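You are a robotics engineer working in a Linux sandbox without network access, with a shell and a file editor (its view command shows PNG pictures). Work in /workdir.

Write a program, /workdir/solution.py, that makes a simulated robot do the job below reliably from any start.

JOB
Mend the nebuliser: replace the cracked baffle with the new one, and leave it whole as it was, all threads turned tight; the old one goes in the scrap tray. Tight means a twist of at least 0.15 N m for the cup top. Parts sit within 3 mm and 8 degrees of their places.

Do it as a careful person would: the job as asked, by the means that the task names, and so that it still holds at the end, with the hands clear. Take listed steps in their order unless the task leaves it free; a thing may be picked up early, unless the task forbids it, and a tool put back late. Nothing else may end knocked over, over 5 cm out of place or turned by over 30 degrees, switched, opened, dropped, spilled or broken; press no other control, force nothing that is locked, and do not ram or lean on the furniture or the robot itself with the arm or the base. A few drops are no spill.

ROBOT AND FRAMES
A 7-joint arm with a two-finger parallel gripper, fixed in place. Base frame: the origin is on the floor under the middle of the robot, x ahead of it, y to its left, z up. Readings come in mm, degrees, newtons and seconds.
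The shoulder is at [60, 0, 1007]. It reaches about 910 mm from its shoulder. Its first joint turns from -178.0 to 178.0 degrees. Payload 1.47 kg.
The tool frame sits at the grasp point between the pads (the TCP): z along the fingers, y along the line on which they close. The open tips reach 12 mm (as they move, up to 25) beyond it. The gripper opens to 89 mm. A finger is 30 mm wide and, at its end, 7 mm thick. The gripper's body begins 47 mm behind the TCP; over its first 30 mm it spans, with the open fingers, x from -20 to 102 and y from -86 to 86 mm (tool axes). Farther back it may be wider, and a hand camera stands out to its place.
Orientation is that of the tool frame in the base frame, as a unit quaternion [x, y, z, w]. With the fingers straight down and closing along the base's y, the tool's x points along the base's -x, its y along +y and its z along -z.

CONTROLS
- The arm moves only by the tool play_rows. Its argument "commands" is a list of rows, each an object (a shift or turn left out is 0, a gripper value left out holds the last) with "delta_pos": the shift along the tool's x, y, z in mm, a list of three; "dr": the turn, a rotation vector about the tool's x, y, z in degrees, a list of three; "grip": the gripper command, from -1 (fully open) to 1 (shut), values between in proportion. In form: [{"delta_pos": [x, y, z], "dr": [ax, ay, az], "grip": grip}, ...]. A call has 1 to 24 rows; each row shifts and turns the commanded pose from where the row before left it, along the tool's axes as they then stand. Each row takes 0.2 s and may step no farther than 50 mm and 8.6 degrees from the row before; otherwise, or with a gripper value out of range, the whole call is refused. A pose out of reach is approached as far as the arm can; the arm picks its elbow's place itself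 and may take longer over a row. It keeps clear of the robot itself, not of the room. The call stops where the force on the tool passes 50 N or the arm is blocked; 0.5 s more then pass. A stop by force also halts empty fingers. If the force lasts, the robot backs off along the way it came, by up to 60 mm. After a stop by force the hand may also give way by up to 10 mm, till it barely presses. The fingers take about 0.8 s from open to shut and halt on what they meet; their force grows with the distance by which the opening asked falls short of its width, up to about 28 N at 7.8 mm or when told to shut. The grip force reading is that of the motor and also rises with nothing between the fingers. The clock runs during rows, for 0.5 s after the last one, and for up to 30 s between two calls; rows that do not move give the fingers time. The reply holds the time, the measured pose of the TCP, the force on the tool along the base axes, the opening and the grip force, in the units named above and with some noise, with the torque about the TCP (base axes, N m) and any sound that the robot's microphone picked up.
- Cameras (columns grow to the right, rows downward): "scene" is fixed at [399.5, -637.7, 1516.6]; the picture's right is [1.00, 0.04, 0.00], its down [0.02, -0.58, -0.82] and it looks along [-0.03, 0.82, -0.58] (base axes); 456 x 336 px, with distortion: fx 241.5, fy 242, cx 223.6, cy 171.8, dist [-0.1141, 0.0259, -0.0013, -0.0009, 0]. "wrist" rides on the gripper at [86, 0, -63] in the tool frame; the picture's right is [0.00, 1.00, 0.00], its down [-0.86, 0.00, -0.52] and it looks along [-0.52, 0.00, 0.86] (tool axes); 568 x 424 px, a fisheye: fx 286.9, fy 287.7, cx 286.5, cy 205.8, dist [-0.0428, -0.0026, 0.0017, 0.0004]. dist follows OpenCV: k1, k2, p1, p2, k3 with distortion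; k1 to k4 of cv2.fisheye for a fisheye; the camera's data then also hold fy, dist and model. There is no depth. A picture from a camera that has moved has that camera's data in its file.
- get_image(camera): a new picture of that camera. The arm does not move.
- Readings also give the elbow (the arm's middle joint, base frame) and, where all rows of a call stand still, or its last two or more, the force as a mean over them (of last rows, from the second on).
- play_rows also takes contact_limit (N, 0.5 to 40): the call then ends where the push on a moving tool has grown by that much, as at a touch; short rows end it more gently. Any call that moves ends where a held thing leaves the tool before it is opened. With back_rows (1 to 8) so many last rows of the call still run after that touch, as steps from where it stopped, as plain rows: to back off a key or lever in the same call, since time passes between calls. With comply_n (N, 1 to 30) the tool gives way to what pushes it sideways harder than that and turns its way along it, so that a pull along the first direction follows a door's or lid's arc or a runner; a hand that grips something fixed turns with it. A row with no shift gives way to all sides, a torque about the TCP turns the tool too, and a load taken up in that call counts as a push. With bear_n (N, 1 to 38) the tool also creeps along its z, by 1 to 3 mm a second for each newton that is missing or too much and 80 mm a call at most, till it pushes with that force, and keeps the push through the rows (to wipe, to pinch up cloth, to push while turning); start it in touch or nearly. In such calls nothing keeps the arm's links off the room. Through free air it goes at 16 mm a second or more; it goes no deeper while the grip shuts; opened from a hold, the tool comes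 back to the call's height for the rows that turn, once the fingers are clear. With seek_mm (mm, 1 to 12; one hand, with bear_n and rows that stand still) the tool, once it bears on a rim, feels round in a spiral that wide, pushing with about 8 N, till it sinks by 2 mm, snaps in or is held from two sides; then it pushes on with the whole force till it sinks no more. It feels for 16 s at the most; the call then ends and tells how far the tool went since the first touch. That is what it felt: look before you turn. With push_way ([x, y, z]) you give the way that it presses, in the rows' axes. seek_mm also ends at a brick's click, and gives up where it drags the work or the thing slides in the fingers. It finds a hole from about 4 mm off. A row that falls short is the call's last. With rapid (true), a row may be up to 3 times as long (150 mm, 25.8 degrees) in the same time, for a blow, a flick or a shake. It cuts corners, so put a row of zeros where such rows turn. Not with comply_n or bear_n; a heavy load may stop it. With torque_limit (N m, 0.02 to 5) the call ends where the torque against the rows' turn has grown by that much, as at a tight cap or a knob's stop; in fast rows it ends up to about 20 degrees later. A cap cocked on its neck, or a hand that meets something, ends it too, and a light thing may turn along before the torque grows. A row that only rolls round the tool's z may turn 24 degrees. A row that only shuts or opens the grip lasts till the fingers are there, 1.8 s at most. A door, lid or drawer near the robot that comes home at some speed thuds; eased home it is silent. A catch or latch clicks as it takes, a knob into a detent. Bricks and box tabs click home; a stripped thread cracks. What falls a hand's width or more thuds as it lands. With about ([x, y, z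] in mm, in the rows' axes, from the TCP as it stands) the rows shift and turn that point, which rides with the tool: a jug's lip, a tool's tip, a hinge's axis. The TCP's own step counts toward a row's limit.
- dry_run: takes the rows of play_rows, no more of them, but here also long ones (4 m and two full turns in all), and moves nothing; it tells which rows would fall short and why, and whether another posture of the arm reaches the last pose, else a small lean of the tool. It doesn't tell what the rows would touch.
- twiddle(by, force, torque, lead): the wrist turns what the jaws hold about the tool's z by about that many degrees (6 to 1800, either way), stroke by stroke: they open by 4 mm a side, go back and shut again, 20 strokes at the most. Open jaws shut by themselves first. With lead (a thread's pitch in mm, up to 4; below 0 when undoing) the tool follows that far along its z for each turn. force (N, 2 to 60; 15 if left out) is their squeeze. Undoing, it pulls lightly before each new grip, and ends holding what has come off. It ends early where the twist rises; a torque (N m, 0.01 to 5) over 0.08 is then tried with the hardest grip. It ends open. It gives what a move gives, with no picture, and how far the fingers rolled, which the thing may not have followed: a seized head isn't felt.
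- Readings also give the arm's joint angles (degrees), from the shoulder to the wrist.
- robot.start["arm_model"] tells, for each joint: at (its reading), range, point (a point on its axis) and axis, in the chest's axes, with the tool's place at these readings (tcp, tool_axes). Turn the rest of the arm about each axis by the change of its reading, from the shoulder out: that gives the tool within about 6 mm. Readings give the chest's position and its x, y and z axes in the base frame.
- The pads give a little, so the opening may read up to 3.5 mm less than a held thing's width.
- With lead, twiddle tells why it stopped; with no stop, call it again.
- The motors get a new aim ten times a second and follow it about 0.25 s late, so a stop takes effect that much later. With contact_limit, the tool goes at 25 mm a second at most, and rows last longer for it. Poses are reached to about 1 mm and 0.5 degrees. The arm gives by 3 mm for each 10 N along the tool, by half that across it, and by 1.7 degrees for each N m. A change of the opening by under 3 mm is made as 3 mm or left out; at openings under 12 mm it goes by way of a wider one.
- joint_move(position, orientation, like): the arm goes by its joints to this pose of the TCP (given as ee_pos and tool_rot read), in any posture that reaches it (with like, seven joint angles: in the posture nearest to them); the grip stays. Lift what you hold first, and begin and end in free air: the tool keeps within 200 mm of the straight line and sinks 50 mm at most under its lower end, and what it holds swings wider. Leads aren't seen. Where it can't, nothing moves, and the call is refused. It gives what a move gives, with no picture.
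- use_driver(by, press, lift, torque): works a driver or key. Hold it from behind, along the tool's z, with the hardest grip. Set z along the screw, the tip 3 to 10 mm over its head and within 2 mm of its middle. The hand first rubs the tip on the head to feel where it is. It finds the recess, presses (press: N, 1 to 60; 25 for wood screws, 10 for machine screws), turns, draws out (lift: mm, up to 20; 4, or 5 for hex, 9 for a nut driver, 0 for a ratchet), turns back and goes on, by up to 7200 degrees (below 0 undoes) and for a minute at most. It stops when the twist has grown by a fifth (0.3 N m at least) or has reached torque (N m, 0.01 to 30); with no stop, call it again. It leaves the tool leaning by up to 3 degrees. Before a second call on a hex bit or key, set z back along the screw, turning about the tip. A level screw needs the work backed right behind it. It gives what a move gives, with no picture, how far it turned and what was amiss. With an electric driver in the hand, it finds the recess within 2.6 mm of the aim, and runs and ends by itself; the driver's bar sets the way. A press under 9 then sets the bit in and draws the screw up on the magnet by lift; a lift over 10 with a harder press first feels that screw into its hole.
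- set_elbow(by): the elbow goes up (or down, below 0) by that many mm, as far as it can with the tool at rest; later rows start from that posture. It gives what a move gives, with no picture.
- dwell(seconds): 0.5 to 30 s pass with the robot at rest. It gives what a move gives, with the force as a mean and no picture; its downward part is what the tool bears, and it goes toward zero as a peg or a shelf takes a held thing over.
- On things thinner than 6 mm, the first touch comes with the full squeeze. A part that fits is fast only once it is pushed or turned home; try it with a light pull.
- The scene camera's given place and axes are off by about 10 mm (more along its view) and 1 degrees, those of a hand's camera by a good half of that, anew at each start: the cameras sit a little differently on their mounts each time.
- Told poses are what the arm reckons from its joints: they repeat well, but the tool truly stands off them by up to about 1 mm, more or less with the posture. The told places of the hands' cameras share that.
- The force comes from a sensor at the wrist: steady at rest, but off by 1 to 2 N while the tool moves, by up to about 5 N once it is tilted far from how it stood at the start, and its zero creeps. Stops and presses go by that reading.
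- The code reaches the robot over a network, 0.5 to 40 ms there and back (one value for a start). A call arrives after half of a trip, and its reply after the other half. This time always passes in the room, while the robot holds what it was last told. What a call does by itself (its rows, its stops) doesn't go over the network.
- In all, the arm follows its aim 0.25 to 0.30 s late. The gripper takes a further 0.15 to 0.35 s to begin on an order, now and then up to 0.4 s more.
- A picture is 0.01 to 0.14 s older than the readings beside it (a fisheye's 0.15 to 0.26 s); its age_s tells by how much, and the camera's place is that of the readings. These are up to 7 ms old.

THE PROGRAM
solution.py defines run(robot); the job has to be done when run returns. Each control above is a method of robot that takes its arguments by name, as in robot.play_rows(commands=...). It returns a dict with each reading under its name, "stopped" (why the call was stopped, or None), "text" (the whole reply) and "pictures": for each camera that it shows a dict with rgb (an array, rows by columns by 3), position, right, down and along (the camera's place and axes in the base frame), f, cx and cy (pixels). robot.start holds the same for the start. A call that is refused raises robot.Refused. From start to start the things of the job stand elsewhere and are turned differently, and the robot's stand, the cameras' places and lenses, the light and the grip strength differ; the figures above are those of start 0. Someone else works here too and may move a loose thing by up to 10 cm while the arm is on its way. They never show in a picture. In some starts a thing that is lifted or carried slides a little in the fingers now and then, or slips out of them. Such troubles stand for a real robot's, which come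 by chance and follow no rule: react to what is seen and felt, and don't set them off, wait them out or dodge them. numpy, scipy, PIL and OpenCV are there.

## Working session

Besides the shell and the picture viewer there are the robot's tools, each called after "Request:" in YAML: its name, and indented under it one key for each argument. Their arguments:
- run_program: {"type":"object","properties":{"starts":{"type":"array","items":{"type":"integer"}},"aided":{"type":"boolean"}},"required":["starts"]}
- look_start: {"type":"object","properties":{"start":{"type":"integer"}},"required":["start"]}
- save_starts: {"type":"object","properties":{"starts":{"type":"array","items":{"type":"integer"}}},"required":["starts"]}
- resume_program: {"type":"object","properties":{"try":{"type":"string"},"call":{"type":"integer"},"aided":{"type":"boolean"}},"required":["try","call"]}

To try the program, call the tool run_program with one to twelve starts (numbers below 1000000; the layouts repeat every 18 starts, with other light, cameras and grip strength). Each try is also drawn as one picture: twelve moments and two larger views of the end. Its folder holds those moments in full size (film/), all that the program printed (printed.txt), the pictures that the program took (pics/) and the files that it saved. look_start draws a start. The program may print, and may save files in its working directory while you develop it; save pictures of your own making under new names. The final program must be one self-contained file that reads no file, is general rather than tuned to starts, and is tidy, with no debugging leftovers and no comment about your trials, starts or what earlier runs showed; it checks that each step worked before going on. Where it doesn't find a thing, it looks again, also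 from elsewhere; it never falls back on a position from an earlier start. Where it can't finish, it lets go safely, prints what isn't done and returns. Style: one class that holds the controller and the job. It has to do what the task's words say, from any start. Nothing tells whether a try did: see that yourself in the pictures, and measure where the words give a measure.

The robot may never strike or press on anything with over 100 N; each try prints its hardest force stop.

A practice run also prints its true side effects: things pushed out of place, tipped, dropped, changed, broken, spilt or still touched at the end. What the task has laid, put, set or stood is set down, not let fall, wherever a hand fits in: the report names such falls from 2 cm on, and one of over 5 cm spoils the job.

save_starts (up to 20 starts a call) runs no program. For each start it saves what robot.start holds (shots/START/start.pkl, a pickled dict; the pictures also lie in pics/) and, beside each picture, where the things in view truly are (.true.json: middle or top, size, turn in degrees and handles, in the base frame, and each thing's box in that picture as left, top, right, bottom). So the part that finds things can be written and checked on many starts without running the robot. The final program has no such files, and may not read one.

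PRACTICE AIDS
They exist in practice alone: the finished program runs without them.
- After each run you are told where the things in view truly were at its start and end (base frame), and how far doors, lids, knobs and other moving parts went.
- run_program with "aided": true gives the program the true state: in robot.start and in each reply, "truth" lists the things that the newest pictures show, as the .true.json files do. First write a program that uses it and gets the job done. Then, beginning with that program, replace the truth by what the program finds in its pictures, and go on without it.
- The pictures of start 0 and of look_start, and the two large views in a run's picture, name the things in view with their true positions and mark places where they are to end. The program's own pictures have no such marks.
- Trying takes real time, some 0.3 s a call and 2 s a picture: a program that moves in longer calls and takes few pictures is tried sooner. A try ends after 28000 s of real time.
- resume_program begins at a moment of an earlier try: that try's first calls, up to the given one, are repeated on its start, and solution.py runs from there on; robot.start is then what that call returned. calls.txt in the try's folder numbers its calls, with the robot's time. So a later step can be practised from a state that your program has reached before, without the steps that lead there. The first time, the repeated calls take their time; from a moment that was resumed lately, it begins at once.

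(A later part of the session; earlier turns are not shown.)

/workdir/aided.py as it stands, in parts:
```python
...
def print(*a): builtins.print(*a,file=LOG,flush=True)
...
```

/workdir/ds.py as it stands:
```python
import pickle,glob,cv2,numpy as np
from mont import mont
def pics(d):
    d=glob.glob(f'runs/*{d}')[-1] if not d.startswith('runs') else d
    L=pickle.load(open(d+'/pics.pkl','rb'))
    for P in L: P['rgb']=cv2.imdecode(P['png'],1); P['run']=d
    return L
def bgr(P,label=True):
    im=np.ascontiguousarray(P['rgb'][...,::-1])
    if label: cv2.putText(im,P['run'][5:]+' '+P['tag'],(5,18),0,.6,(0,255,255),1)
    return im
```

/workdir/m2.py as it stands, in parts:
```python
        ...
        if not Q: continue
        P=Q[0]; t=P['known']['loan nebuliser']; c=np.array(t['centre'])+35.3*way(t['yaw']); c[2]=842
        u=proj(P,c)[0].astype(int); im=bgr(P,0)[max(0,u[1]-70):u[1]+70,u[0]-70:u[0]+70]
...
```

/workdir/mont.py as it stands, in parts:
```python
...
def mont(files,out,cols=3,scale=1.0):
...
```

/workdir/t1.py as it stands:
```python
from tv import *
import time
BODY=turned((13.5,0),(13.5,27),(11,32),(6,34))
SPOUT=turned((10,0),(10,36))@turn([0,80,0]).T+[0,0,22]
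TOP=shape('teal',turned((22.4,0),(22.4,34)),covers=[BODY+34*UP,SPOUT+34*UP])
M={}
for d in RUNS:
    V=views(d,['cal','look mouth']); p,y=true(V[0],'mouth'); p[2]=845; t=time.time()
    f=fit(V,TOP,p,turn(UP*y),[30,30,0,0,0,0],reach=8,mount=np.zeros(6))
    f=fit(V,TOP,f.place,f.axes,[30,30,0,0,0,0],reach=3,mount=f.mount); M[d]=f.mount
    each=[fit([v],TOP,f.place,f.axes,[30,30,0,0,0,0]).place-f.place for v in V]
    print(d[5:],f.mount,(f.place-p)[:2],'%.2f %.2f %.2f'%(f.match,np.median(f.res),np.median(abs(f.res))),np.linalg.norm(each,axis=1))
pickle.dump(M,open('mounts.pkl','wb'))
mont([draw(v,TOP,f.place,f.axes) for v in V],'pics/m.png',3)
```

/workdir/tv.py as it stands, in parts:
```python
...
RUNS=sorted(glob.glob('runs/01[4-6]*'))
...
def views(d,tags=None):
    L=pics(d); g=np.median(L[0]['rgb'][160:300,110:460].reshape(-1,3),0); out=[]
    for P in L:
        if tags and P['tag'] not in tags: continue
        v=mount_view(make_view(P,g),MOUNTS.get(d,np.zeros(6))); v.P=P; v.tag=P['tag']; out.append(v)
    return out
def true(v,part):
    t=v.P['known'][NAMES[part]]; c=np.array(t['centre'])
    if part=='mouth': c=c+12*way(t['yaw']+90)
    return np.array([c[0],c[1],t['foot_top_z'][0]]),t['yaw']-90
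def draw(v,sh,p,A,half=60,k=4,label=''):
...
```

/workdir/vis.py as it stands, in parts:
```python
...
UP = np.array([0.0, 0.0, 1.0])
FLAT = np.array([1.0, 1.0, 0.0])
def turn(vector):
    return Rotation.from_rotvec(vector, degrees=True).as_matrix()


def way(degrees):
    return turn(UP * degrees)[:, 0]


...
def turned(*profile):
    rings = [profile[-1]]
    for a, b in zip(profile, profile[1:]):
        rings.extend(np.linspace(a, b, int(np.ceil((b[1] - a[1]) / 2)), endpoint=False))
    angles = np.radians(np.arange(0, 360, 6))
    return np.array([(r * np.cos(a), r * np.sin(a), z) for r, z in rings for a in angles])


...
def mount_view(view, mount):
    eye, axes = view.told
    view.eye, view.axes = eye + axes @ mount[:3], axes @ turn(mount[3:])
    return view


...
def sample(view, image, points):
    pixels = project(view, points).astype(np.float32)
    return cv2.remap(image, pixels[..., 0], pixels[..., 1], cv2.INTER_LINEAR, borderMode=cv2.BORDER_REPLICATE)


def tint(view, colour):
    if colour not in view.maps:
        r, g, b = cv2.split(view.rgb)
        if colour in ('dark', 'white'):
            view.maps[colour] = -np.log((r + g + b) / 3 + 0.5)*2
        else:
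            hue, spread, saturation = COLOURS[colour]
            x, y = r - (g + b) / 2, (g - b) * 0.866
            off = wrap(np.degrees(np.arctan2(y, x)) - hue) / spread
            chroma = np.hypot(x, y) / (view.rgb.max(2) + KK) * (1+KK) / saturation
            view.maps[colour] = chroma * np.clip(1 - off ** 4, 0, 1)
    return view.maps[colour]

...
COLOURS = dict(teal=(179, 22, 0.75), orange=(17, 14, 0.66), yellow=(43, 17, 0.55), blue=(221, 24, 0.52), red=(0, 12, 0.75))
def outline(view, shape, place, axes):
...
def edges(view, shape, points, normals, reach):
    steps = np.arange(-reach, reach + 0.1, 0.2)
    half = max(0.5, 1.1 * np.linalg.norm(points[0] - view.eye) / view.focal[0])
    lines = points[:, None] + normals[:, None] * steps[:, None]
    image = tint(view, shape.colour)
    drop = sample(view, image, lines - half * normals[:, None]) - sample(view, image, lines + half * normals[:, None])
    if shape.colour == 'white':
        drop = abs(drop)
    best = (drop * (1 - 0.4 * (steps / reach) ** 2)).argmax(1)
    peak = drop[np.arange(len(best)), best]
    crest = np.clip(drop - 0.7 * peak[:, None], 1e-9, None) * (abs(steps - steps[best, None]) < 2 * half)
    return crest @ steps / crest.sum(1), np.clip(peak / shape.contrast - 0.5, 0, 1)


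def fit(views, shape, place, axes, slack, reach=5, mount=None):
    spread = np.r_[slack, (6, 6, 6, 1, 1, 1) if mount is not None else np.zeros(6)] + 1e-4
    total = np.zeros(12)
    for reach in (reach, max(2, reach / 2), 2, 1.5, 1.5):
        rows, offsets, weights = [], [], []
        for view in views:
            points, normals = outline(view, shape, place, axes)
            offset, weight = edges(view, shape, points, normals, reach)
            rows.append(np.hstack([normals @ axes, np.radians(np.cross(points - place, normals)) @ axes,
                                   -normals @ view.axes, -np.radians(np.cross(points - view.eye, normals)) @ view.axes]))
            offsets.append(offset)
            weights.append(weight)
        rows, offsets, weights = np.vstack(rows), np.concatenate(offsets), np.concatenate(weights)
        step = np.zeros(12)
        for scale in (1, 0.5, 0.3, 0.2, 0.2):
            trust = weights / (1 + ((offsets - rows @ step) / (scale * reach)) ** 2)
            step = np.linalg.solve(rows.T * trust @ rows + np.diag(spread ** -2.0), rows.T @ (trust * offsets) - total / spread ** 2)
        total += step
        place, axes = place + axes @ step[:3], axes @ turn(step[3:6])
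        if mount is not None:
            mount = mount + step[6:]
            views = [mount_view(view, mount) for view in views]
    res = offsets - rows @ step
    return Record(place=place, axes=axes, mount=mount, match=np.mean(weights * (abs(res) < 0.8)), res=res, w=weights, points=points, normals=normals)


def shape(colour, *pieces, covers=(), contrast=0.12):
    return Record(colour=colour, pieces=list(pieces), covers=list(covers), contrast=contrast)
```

View /workdir/pics/m.png

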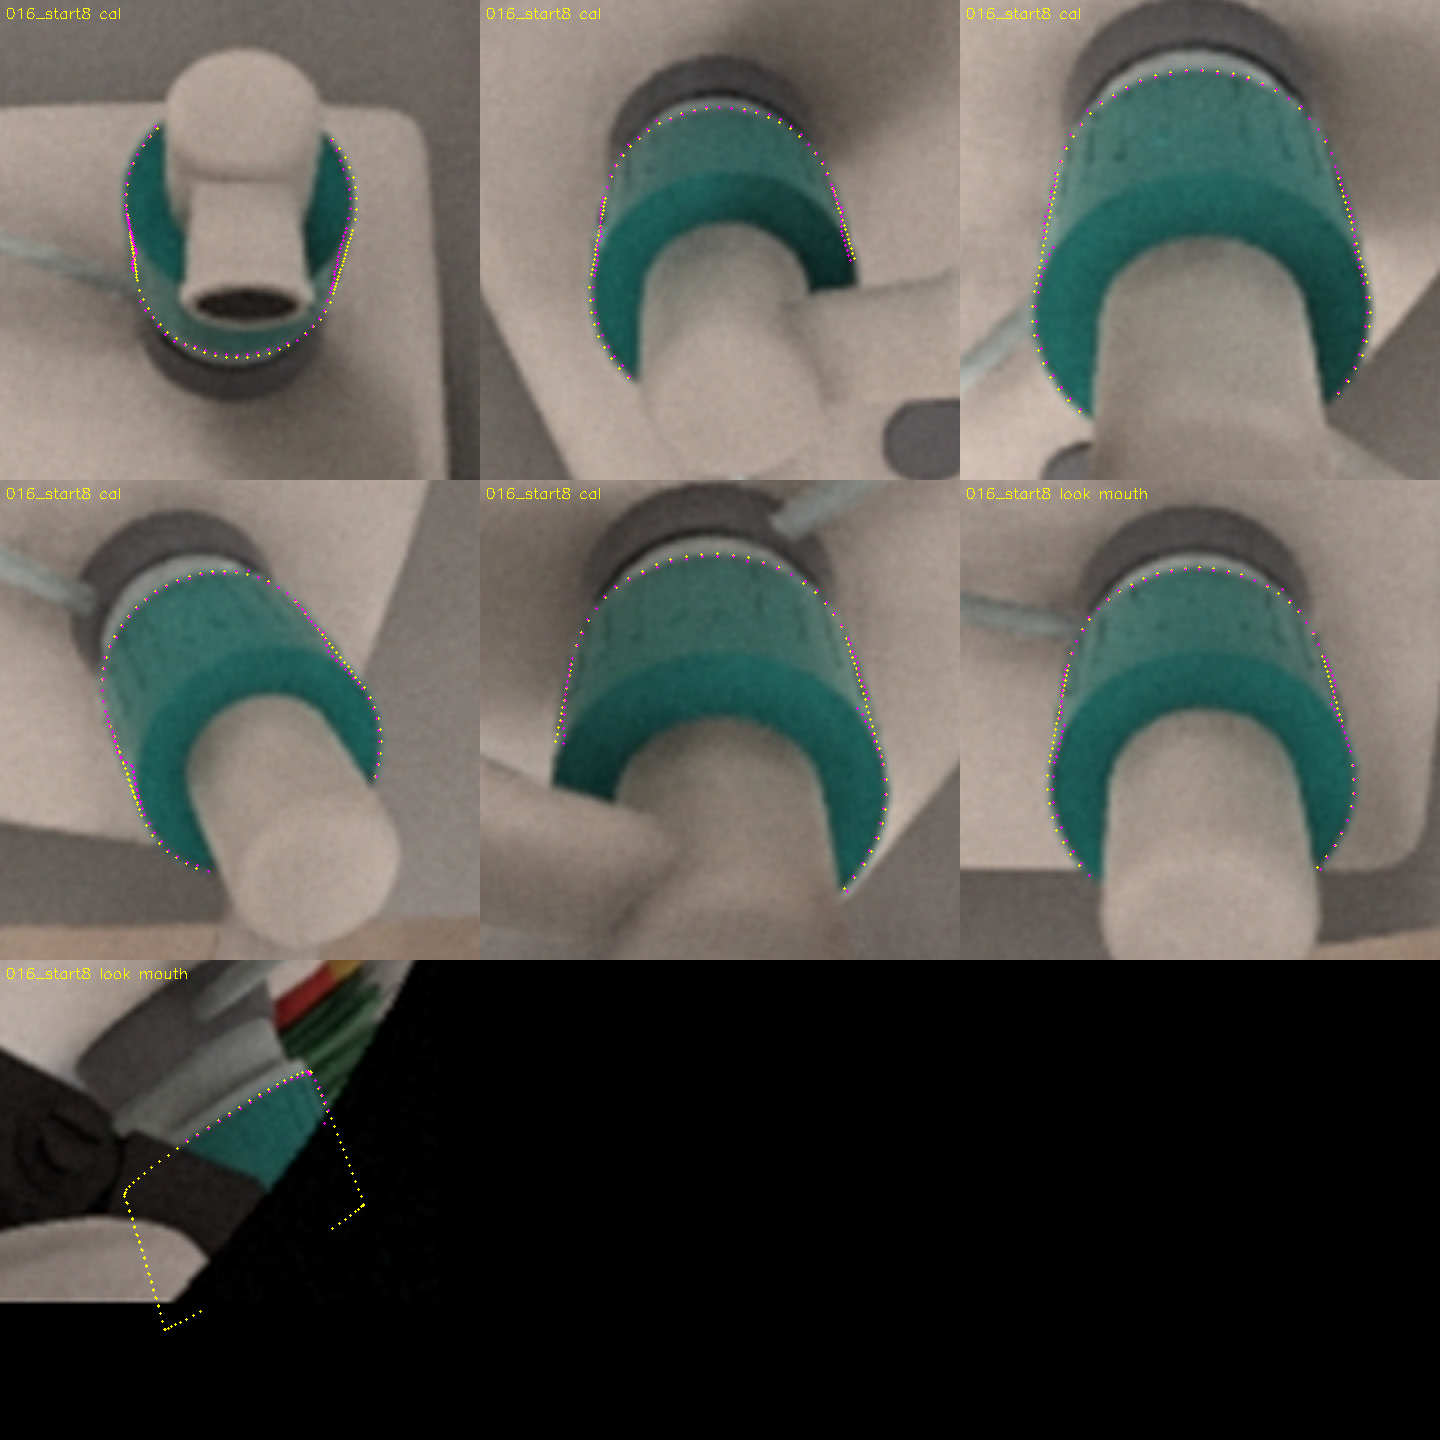

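```bash
cd /workdir && python - <<'E'
s=open('vis.py').read()
s=s.replace("""    if shape.colour == 'white':
        drop = abs(drop)
""","""    if shape.colour == 'white':
        drop = abs(drop)
    if MODE and shape.colour in COLOURS:
        a, b = sample(view, view.rgb, lines - half * normals[:, None]), sample(view, view.rgb, lines + half * normals[:, None])
        step = np.linalg.norm(a - b, axis=-1)
        drop = np.sqrt(np.clip(drop, 0, None) * step) if MODE==1 else np.clip(drop, 0, .08)/.08*step
""").replace("KK=0.5","KK=0.5;MODE=0;PW=1").replace("view.maps[colour] = chroma * np.clip","view.maps[colour] = ((chroma+.05)**PW-.05**PW) * np.clip").replace("(6, 6, 6, 1, 1, 1)","(5, 5, 8, .6, .6, .6)")
open('vis.py','w').write(s)
E
cat > t2.py <<'E'
from tv import *
import time,collections
BODY=turned((13.5,0),(13.5,27),(11,32),(6,34))
SPOUT=turned((10,0),(10,36))@turn([0,80,0]).T+[0,0,22]
TOP=shape('teal',turned((22.4,0),(22.4,34)),covers=[BODY+34*UP,SPOUT+34*UP])
SH=dict(top=shape('teal',turned((22.4,0),(22.4,34)),turned((9.5,34),(9.5,46))),guard=shape('orange',turned((11.4,0),(11.4,37))),
 new=shape('blue',turned((7.5,3),(7.5,40)),turned((12,0),(12,3))),old=shape('yellow',turned((7.5,3),(7.5,40)),turned((12,0),(12,3))))
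CF=[(0,.5,1),(0,.5,.5),(0,2,1),(0,2,.5),(1,.5,1),(1,.5,.5),(2,.5,1)]
R=collections.defaultdict(lambda:collections.defaultdict(list))
for d in RUNS:
  A=views(d); V=[v for v in A if v.tag=='cal']+[v for v in A if v.tag=='look mouth'][:1]
  for cf in CF:
    vis.MODE,vis.KK,vis.PW=cf
    for v in A: v.maps={}; mount_view(v,np.zeros(6))
    p,y=true(V[0],'mouth'); p[2]=845
    f=fit(V,TOP,p,turn(UP*y),[30,30,0,0,0,0],reach=12,mount=np.zeros(6))
    f=fit(V,TOP,f.place,f.axes,[30,30,0,0,0,0],reach=3,mount=f.mount)
    R[cf]['cal'].append([np.median(f.res),np.median(abs(f.res)),*(f.place-p)[:2]])
    for v in A:
        mount_view(v,f.mount)
        if v.tag in('laid top','laid guard','look new','laid old','far new','lifted mouth','fitted top','around new'):
            part='top' if v.tag=='lifted mouth' else v.tag.split()[1]; p,y=true(v,part)
            if np.linalg.norm(p-v.P['ee'])>170: continue
            g=fit([v],SH[part],p+[1,1,0],np.eye(3),[30,30,0,0,0,0]); R[cf][v.tag].append([np.median(g.res),np.median(abs(g.res)),*((g.place-p)@v.P['R'])[:2]])
for cf in CF:
    print(cf)
    for k,v in R[cf].items(): print('  %-14s'%k,np.mean(v,0),np.std(v,0)[2:])
E
time python t2.py
```

```text
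(0, 0.5, 1)
  cal            [-0.04  0.29  0.2  -0.19] [0.41 0.45]
  lifted mouth   [-0.01  0.23  0.14  0.04] [0.56 0.57]
  laid top       [ 0.23  0.27 -0.37  0.05] [0.44 0.61]
  laid guard     [ 0.14  0.19 -0.42  0.16] [0.43 0.55]
  laid old       [-0.5   0.5   0.01  0.14] [0.78 0.6 ]
  far new        [-0.55  0.55 -0.02  0.05] [0.77 0.62]
  look new       [-0.43  0.43 -0.65  0.19] [0.63 0.55]
  around new     [-0.39  0.39 -0.89  0.37] [0.69 0.7 ]
  fitted top     [ 0.05  0.19 -0.21  0.2 ] [0.54 0.37]
(0, 0.5, 0.5)
  cal            [ 0.09  0.27  0.12 -0.17] [0.38 0.43]
  lifted mouth   [0.03 0.22 0.01 0.09] [0.54 0.6 ]
  laid top       [ 0.15  0.21 -0.51 -0.02] [0.48 0.66]
  laid guard     [ 0.28  0.34 -0.37  0.24] [0.44 0.59]
  laid old       [-0.63  0.63 -0.16  0.06] [1.06 0.68]
  far new        [-0.26  0.29 -0.16  0.29] [0.67 0.61]
  look new       [-0.25  0.28 -0.52  0.23] [0.62 0.56]
  around new     [-0.35  0.35 -0.8   0.12] [0.75 0.78]
  fitted top     [-0.02  0.19 -0.29  0.21] [0.61 0.38]
(0, 2, 1)
  cal            [-0.02  0.24  0.21 -0.18] [0.4  0.44]
  lifted mouth   [-0.01  0.2   0.13  0.04] [0.55 0.57]
  laid top       [ 0.16  0.2  -0.43  0.01] [0.43 0.61]
  laid guard     [ 0.09  0.16 -0.44  0.14] [0.43 0.56]
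  laid old       [-0.52  0.52  0.09  0.13] [0.81 0.63]
  far new        [-0.52  0.52 -0.08  0.1 ] [0.72 0.62]
  look new       [-0.42  0.42 -0.68  0.19] [0.62 0.54]
  around new     [-0.4   0.4  -1.04  0.33] [0.7  0.71]
  fitted top     [ 0.02  0.18 -0.19  0.19] [0.53 0.37]
(0, 2, 0.5)
  cal            [ 0.1   0.25  0.13 -0.16] [0.37 0.43]
  lifted mouth   [0.04 0.2  0.04 0.09] [0.5 0.6]
  laid top       [ 0.08  0.17 -0.5  -0.02] [0.47 0.66]
  laid guard     [ 0.23  0.3  -0.4   0.22] [0.43 0.57]
  laid old       [-0.62  0.62 -0.29  0.03] [1.24 0.65]
  far new        [-0.22  0.27 -0.19  0.34] [0.64 0.62]
  look new       [-0.23  0.27 -0.48  0.25] [0.61 0.56]
  around new     [-0.35  0.35 -0.79  0.09] [0.74 0.78]
  fitted top     [-0.05  0.17 -0.23  0.21] [0.58 0.37]
(1, 0.5, 1)
  cal            [-0.02  0.29  0.2  -0.16] [0.4  0.43]
  lifted mouth   [0.01 0.25 0.19 0.05] [0.56 0.56]
  laid top       [ 0.15  0.2  -0.32  0.03] [0.43 0.61]
  laid guard     [ 0.03  0.16 -0.38  0.18] [0.41 0.54]
  laid old       [-0.4   0.4   0.1   0.09] [0.67 0.62]
  far new        [-0.39  0.39 -0.05  0.18] [0.72 0.55]
  look new       [-0.32  0.32 -0.37  0.25] [0.63 0.52]
  around new     [-0.31  0.31 -0.52  0.35] [0.67 0.69]
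  fitted top     [ 0.02  0.19 -0.13  0.23] [0.51 0.37]
(1, 0.5, 0.5)
  cal            [ 0.04  0.29  0.14 -0.15] [0.39 0.42]
  lifted mouth   [0.05 0.27 0.2  0.07] [0.53 0.56]
  laid top       [ 0.09  0.16 -0.42  0.01] [0.48 0.63]
  laid guard     [ 0.11  0.18 -0.45  0.22] [0.43 0.55]
  laid old       [-0.42  0.42  0.    0.08] [0.79 0.64]
  far new        [-0.28  0.29 -0.07  0.27] [0.68 0.55]
  look new       [-0.25  0.26 -0.41  0.26] [0.63 0.54]
  around new     [-0.28  0.29 -0.55  0.24] [0.71 0.73]
  fitted top     [-0.01  0.22 -0.15  0.22] [0.61 0.37]
(2, 0.5, 1)
  cal            [-0.01  0.32  0.2  -0.12] [0.39 0.44]
  lifted mouth   [0.08 0.31 0.36 0.04] [0.53 0.56]
  laid top       [ 0.04  0.16 -0.44  0.01] [0.51 0.62]
  laid guard     [-0.08  0.16 -0.41  0.15] [0.44 0.55]
  laid old       [-0.19  0.23 -0.07  0.04] [0.59 0.58]
  far new        [-0.28  0.29  0.01  0.28] [0.69 0.54]
  look new       [-0.26  0.26 -0.26  0.3 ] [0.63 0.51]
  around new     [-0.24  0.25 -0.45  0.34] [0.66 0.71]
  fitted top     [ 0.    0.22 -0.18  0.28] [0.6  0.38]
real	1m5.614s
user	1m5.222s
sys	0m0.539s
```

```bash
cd /workdir && sed -i 's/MODE=0;/MODE=1;/' vis.py && sed -i "s/V=views(d,\['cal','look mouth'\]);/V=views(d,['cal','look mouth'])[:6];/; s/reach=8/reach=12/" t1.py && python t1.py | head -3 && cat > t3.py <<'E'
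from tv import *
V=views('runs/016_start6',['cal','look mouth','laid mouth','spot mouth','aim mouth','lifted mouth'])
p,y=true(V[0],'mouth'); A=turn(UP*y); out=[]
for v in V[1:5]:
    s=np.arange(-20,45,.125); t=np.arange(50,-10,-.125)
    X=p+s[None,:,None]*A[:,0]+t[:,None,None]*UP
    im=np.clip(sample(v,v.rgb,X)[...,::-1]*150,0,255).astype(np.uint8).copy()
    for a in range(-20,45,10):
        for b in range(-10,51,10): cv2.circle(im,((a+20)*8,(50-b)*8),2,(0,0,255) if a*b else (255,0,0),-1)
    out.append(im)
for v,z in((V[0],30),(V[5],30)):
    s=np.arange(-20,45,.125); t=np.arange(30,-30,-.125)
    X=p+s[None,:,None]*A[:,0]+t[:,None,None]*A[:,1]+z*UP
    im=np.clip(sample(v,v.rgb,X)[...,::-1]*130,0,255).astype(np.uint8).copy()
    for a in range(-20,45,10):
        for b in range(-30,31,10): cv2.circle(im,((a+20)*8,(30-b)*8),2,(0,0,255) if a*b else (255,0,0),-1)
    out.append(im)
print([((v.eye-p)@A).round() for v in V[:6]])
mont(out,'pics/m.png',3)
E
python t3.py
```

```text
014_start2 [ 2.38  2.67  2.99 -0.2   0.06  0.3 ] [ 0.27 -0.29] 0.95 -0.06 0.32 [0.4  0.31 0.18 0.31 0.23 0.51]
015_start10 [-3.24  1.36  3.55  0.36 -0.   -0.22] [ 0.36 -0.75] 0.94 0.01 0.26 [0.14 0.19 0.31 0.09 0.21 0.24]
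015_start16 [ 1.06  3.05  8.69  0.09  0.12 -0.06] [-0.18 -0.09] 0.95 -0.06 0.29 [0.32 0.38 0.1  0.34 0.33 0.32]
[array([ 98.,   5., 207.]), array([  4.,  89., 176.]), array([-65.,  60., 130.]), array([-59., -97., 165.]), array([ 64., -60., 130.]), array([-88.,   4., 148.])]
```

View /workdir/pics/m.png

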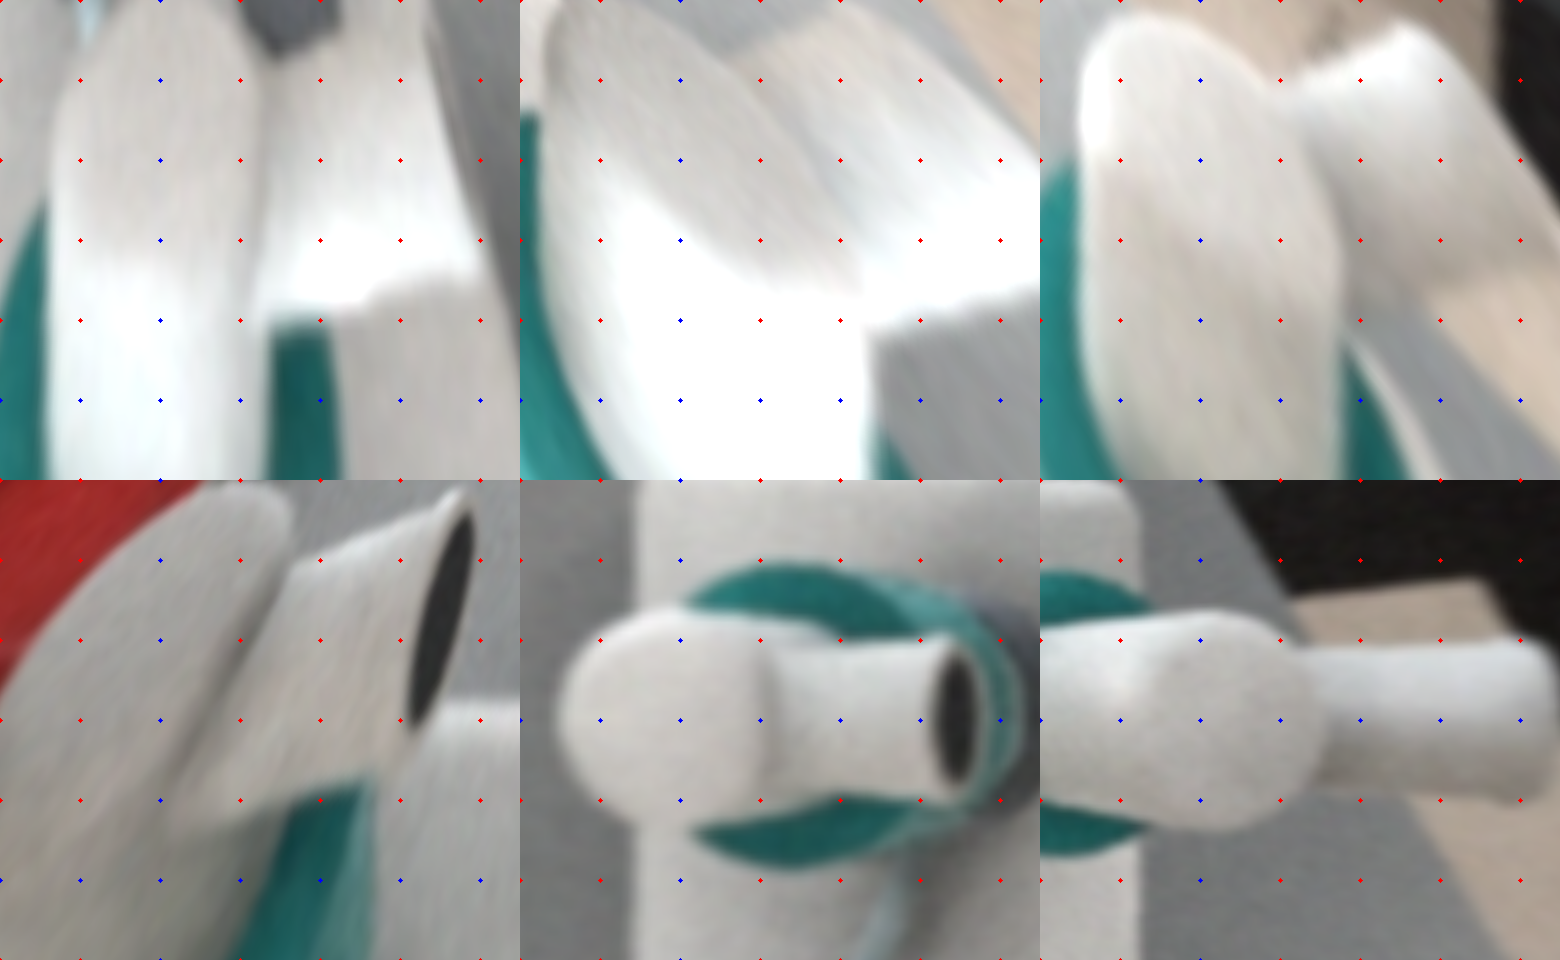

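```bash
cd /workdir && cat > t4.py <<'E'
from tv import *
from scipy.optimize import minimize
BODY=turned((13.5,0),(13.5,27),(11,32),(6,34))
SPOUT=turned((10,0),(10,36))@turn([0,80,0]).T+[0,0,22]
TOP=shape('teal',turned((22.4,0),(22.4,34)),covers=[BODY+34*UP,SPOUT+34*UP])
D=[];B=[]
for d in ['runs/016_start6','runs/016_start1','runs/016_start7','runs/016_start8','runs/016_start14','runs/016_start15']:
    A=views(d,['cal','look mouth','aim new','open','aim guard']); V=A[:6]; p,y=true(V[0],'mouth'); p[2]=845
    f=fit(V,TOP,p,turn(UP*y),[30,30,0,0,0,0],reach=3)
    for v in V: D.append((v,f.place*FLAT,f.axes))
    for v in A:
        if v.tag in('aim new','open','aim guard'):
            t=v.P['known']['loan nebuliser']; B.append((v,(np.array(t['centre'])+35.3*way(t['yaw']))*FLAT,f.axes))
def loss(sh,z,D,reach=2.5):
    L=[]
    for v,p,A in D:
        X,N=outline(v,sh,p+z*UP,A); o,w=edges(v,sh,X,N,reach); L.append(np.sum(w*np.log1p((o/.4)**2))/(w.sum()+1e-6))
    return np.mean(L)
def mouth(q): return shape('white',turned((13.5,0),(13.5,q[0]),(9.5,q[1]),(1,q[2])),turned((q[3],10),(q[3],q[4]-6),(q[5],q[4]-2),(q[5],q[4]))@turn([0,q[6],0]).T+[0,0,q[7]])
def disc(q): return shape('dark',turned((q[0],0))@turn([0,q[1],0]).T+[q[2],0,q[3]])
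def opt(f,x):
    x=np.array(x,float); r=minimize(f,x,method='Nelder-Mead',options=dict(initial_simplex=np.vstack([x,x+.7*np.eye(len(x))]),maxfev=150)); print(r.x,r.fun,f(x)); return r.x
q=opt(lambda q:loss(mouth(q),879,D[:24]),[30,32.5,34,9.5,36,10.5,75,20])
o=opt(lambda q:loss(disc(q),879,D[0::6]+D[4::6]),[8,75,35,29.5])
def bore(q):
    sh=shape('dark',turned((q[0],0))); L=[]
    for v,p,A in B:
        f=fit([v],sh,p+854*UP,A,[30,30,0,0,0,0]); L.append([np.median(f.res),f.match,*((f.place-p)@v.P['R'])[:2]])
    print(q,np.mean(L,0),np.std(L,0))
bore([14.5]);bore([15.5])
out=[draw(v,mouth(q),p+879*UP,A) for v,p,A in D[:4]]
for v,p,A in (D[0],D[4]):
    s=np.arange(-110,130,.5); t=np.arange(150,-90,-.5)
    X=p+s[None,:,None]*A[:,0]-t[:,None,None]*A[:,1]+810*UP
    im=np.clip(sample(v,v.rgb,X)[...,::-1]*130,0,255).astype(np.uint8).copy()
    for a in range(-100,130,20):
        for b in range(-80,150,20): cv2.circle(im,((a+110)*2,(150-b)*2),2,(0,0,255) if a*b else (255,0,0),-1)
    out.append(im)
mont(out,'pics/m.png',3)
pickle.dump(D,open('/tmp/D.pkl','wb'))
E
time python t4.py
```

```text
[32.21 33.37 32.73  8.33 38.02 11.29 74.45 19.56] 0.8296651191139411 1.3201322534677848
[ 8.64 75.56 36.18 27.24] 1.689769996322509 2.526171250994889
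[14.5] [ 0.39  0.61  1.72 -1.25] [0.23 0.2  2.67 2.48]
[15.5] [-0.2   0.76  1.12 -1.45] [0.15 0.26 2.87 2.81]
real	0m8.688s
user	0m8.305s
sys	0m0.581s
```

View /workdir/pics/m.png

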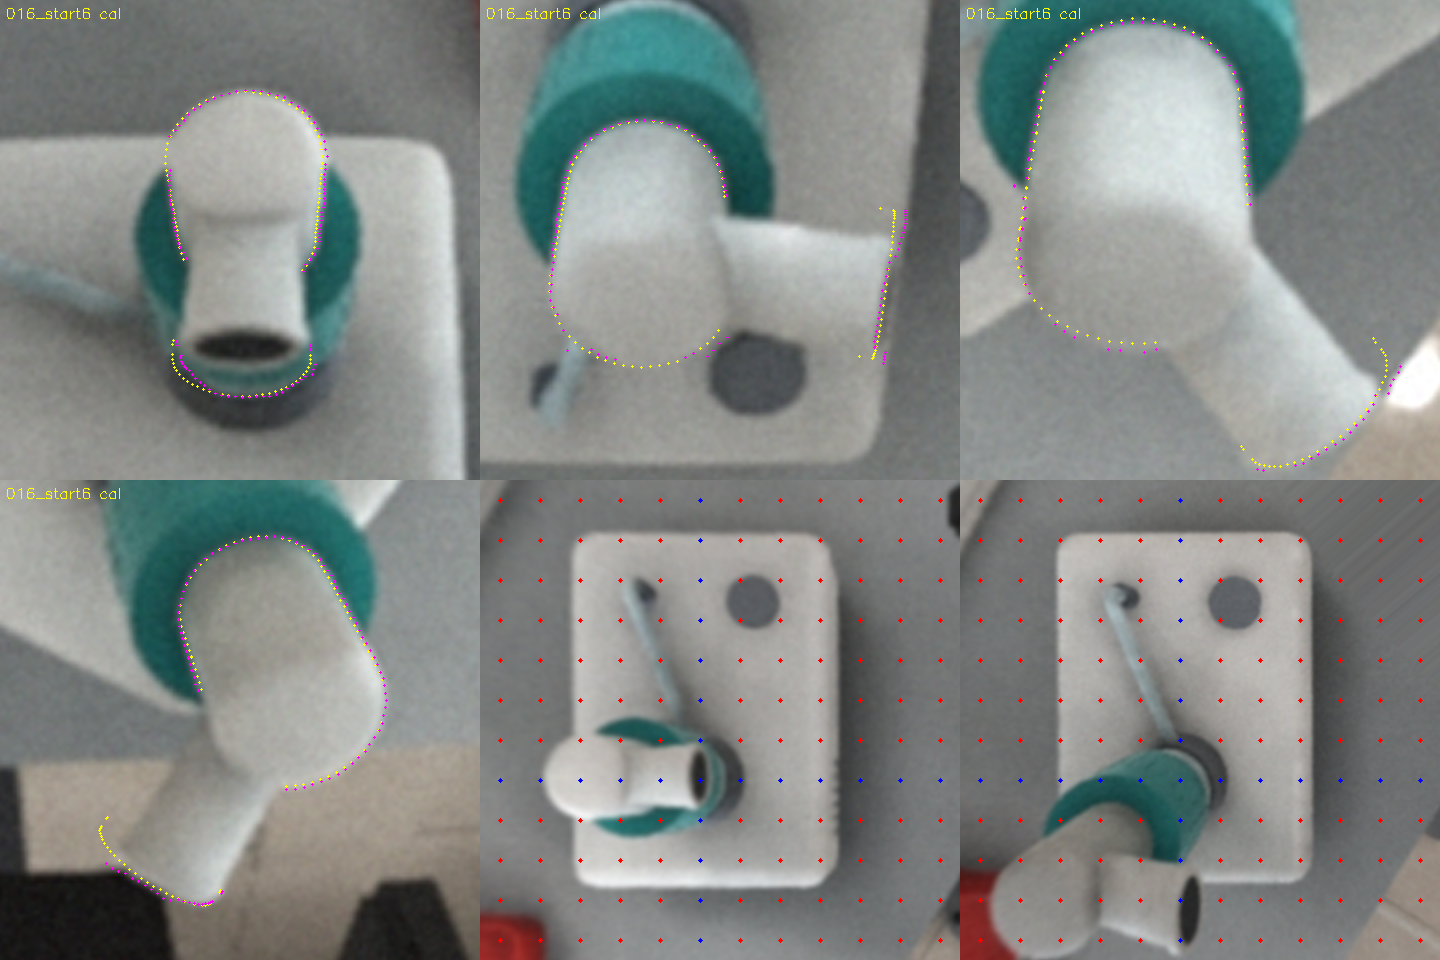

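```bash
cd /workdir && python - <<'E'
s=open('t4.py').read()
a=s.index('def mouth'); 
s=s[:a]+'''
def mouth(q): return shape('white',turned((13.5,0),(13.5,q[0]),(9.5,q[1])),(turned((q[2],8),(q[3],q[4]))*[q[5]/10,1,1])@turn([0,q[6],0]).T+[0,0,q[7]])
def disc(q): return shape('dark',(turned((q[0],0))*[q[1]/q[0],1,1])@turn([0,75,0]).T+[q[2],0,q[3]])
def opt(f,x):
    x=np.array(x,float); r=minimize(f,x,method='Nelder-Mead',options=dict(initial_simplex=np.vstack([x,x+.7*np.eye(len(x))]),maxfev=250)); print(r.x,r.fun,f(x)); return r.x
q=opt(lambda q:loss(mouth(q),879,D,1.6),[31,33.3,9.3,10,36,8,75,20])
o=opt(lambda q:loss(disc(q),879,D[0::6]+D[4::6],2),[8,6,35,29.5])
out=[draw(v,mouth(q),p+879*UP,A,half=60,k=3) for v,p,A in D[:5]]+[draw(v,disc(o),p+879*UP,A,half=30,k=6) for v,p,A in D[:18:6]]
sh=shape('dark',turned((15.2,0)))
for v,p,A in B:
    f=fit([v],sh,p+854*UP,A,[30,30,0,0,0,0]); print(v.P['run'],v.tag,np.r_[np.median(f.res),f.match,((f.place-p)@v.P['R'])[:2]])
    if len(out)<16: out.append(draw(v,sh,f.place,A,half=45,k=4))
mont(out,'pics/m.png',4)
'''
open('t4.py','w').write(s)
E
python t4.py
```

```text
[32.03 32.62  9.98 10.76 34.74  8.67 75.63 18.67] 0.9074788326466885 1.105995459163908
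[ 7.41  3.92 36.05 33.89] 0.5150635857107709 2.0146303909749856
runs/016_start6 open [0.   0.71 1.47 0.06]
runs/016_start6 open [-0.07  0.83  0.25 -3.05]
runs/016_start6 aim new [-0.02  1.   -0.23 -0.1 ]
runs/016_start6 aim guard [-0.17  0.98  2.21  1.97]
runs/016_start1 open [ 0.03  0.76  1.03 -3.06]
runs/016_start1 open [-0.05  0.83  0.18  1.85]
runs/016_start1 aim new [-0.06  1.    1.66 -4.9 ]
runs/016_start7 open [-0.02  0.73  3.83 -2.23]
runs/016_start7 open [-0.05  0.85  2.56 -4.32]
runs/016_start7 aim new [-0.01  1.   -1.36 -1.55]
runs/016_start7 aim guard [-0.1   1.    2.42 -2.66]
runs/016_start8 open [ 0.02  0.72 -0.11 -2.82]
runs/016_start8 open [-0.03  0.82 -1.63  0.39]
runs/016_start8 aim new [-0.02  1.    0.36  0.23]
runs/016_start8 aim guard [-0.14  1.    3.92 -2.12]
runs/016_start14 open [ 0.03  0.73 -4.28 -2.11]
runs/016_start14 open [-0.07  0.85 -3.87  1.44]
runs/016_start14 aim new [-0.02  1.    5.02  0.84]
runs/016_start14 aim guard [-0.11  0.98 -0.89 -3.94]
runs/016_start15 open [-0.06  0.21  2.12  4.95]
runs/016_start15 open [ 0.06  0.1   3.06 -6.17]
runs/016_start15 aim new [-0.29  0.3   8.31 -2.83]
runs/016_start15 aim guard [ 0.02  0.31  2.27 -1.33]
```

View /workdir/pics/m.png

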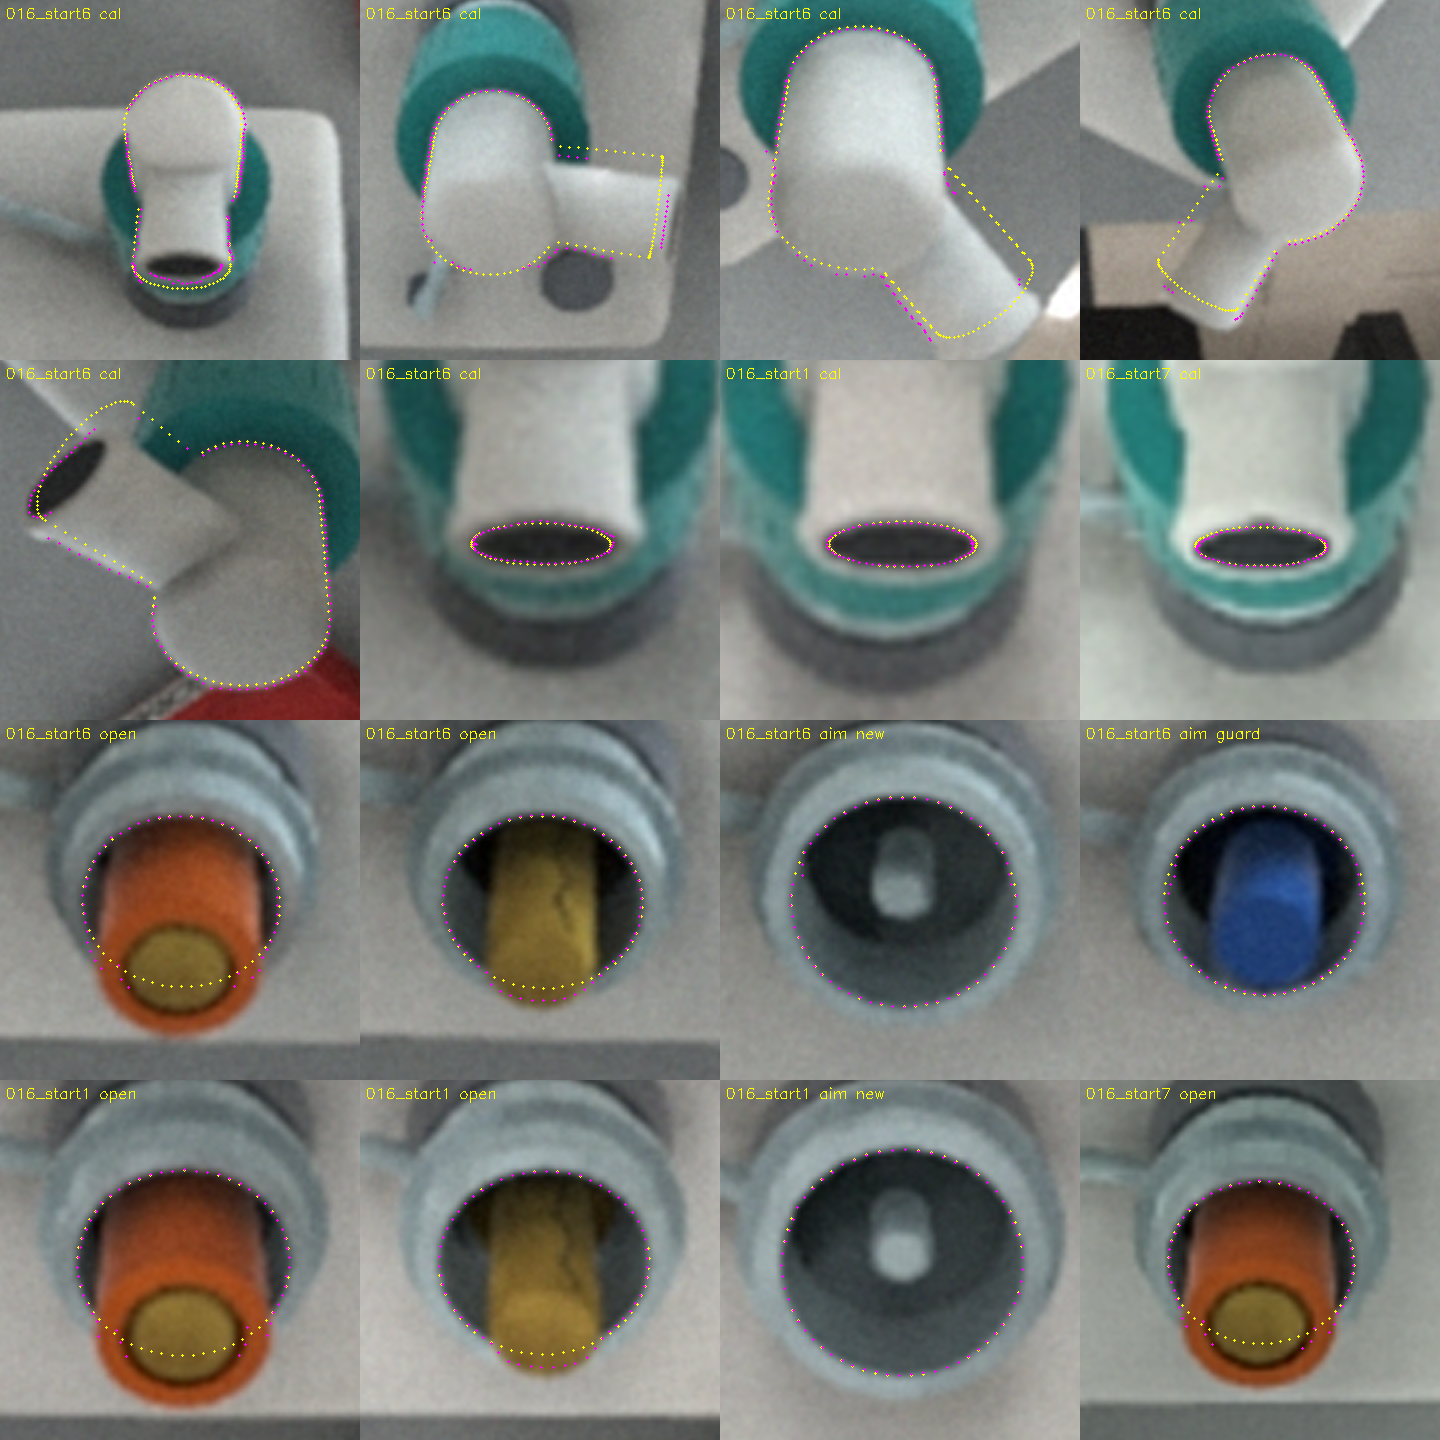

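```bash
cd /workdir && python t1.py >/dev/null; sed -i 's/\[31,33.3,9.3,10,36,8,75,20\]/[31,33.3,9.3,9.8,37,6,75,24]/; s/\[8,6,35,29.5\]/[7.4,3.9,36,33.9]/; s/((f.place-p)@v/((f.place-p)*FLAT@v/' t4.py && sed -i 's/len(out)<16/len(out)<8/' t4.py && python t4.py
```

```text
[32.04 33.4   8.61 10.03 37.    5.68 74.56 24.2 ] 0.640717607421368 0.7511874912897267
[ 7.53  3.91 36.09 34.11] 0.5072383512089135 0.530346873382943
runs/016_start6 open [-0.    0.71 -0.65 -1.12]
runs/016_start6 open [-0.07  0.83 -0.94 -0.94]
runs/016_start6 aim new [-0.02  1.   -0.24 -0.09]
runs/016_start6 aim guard [-0.17  0.98 -0.38 -0.85]
runs/016_start1 open [0.03 0.76 0.48 0.31]
runs/016_start1 open [-0.04  0.83  0.46  0.17]
runs/016_start1 aim new [-0.06  1.    0.79  0.15]
runs/016_start7 open [-0.02  0.73  0.16 -1.2 ]
runs/016_start7 open [-0.04  0.85  0.23 -1.3 ]
runs/016_start7 aim new [-0.02  1.    0.32 -1.23]
runs/016_start7 aim guard [-0.1   1.    0.42 -1.32]
runs/016_start8 open [ 0.03  0.72  0.03 -1.12]
runs/016_start8 open [-0.02  0.82 -0.11 -1.46]
runs/016_start8 aim new [-0.02  1.    0.2  -1.47]
runs/016_start8 aim guard [-0.14  1.    0.51 -1.83]
runs/016_start14 open [ 0.03  0.73 -0.74 -0.68]
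runs/016_start14 open [-0.07  0.85 -0.59 -0.53]
runs/016_start14 aim new [-0.02  1.   -0.23 -0.47]
runs/016_start14 aim guard [-0.11  0.98 -0.62 -0.54]
runs/016_start15 open [ 0.04  0.72 -1.08 -0.04]
runs/016_start15 open [ 0.02  0.85 -1.25 -0.34]
runs/016_start15 aim new [ 0.09  1.   -1.32 -0.12]
runs/016_start15 aim guard [-0.03  1.   -1.12 -0.06]
```

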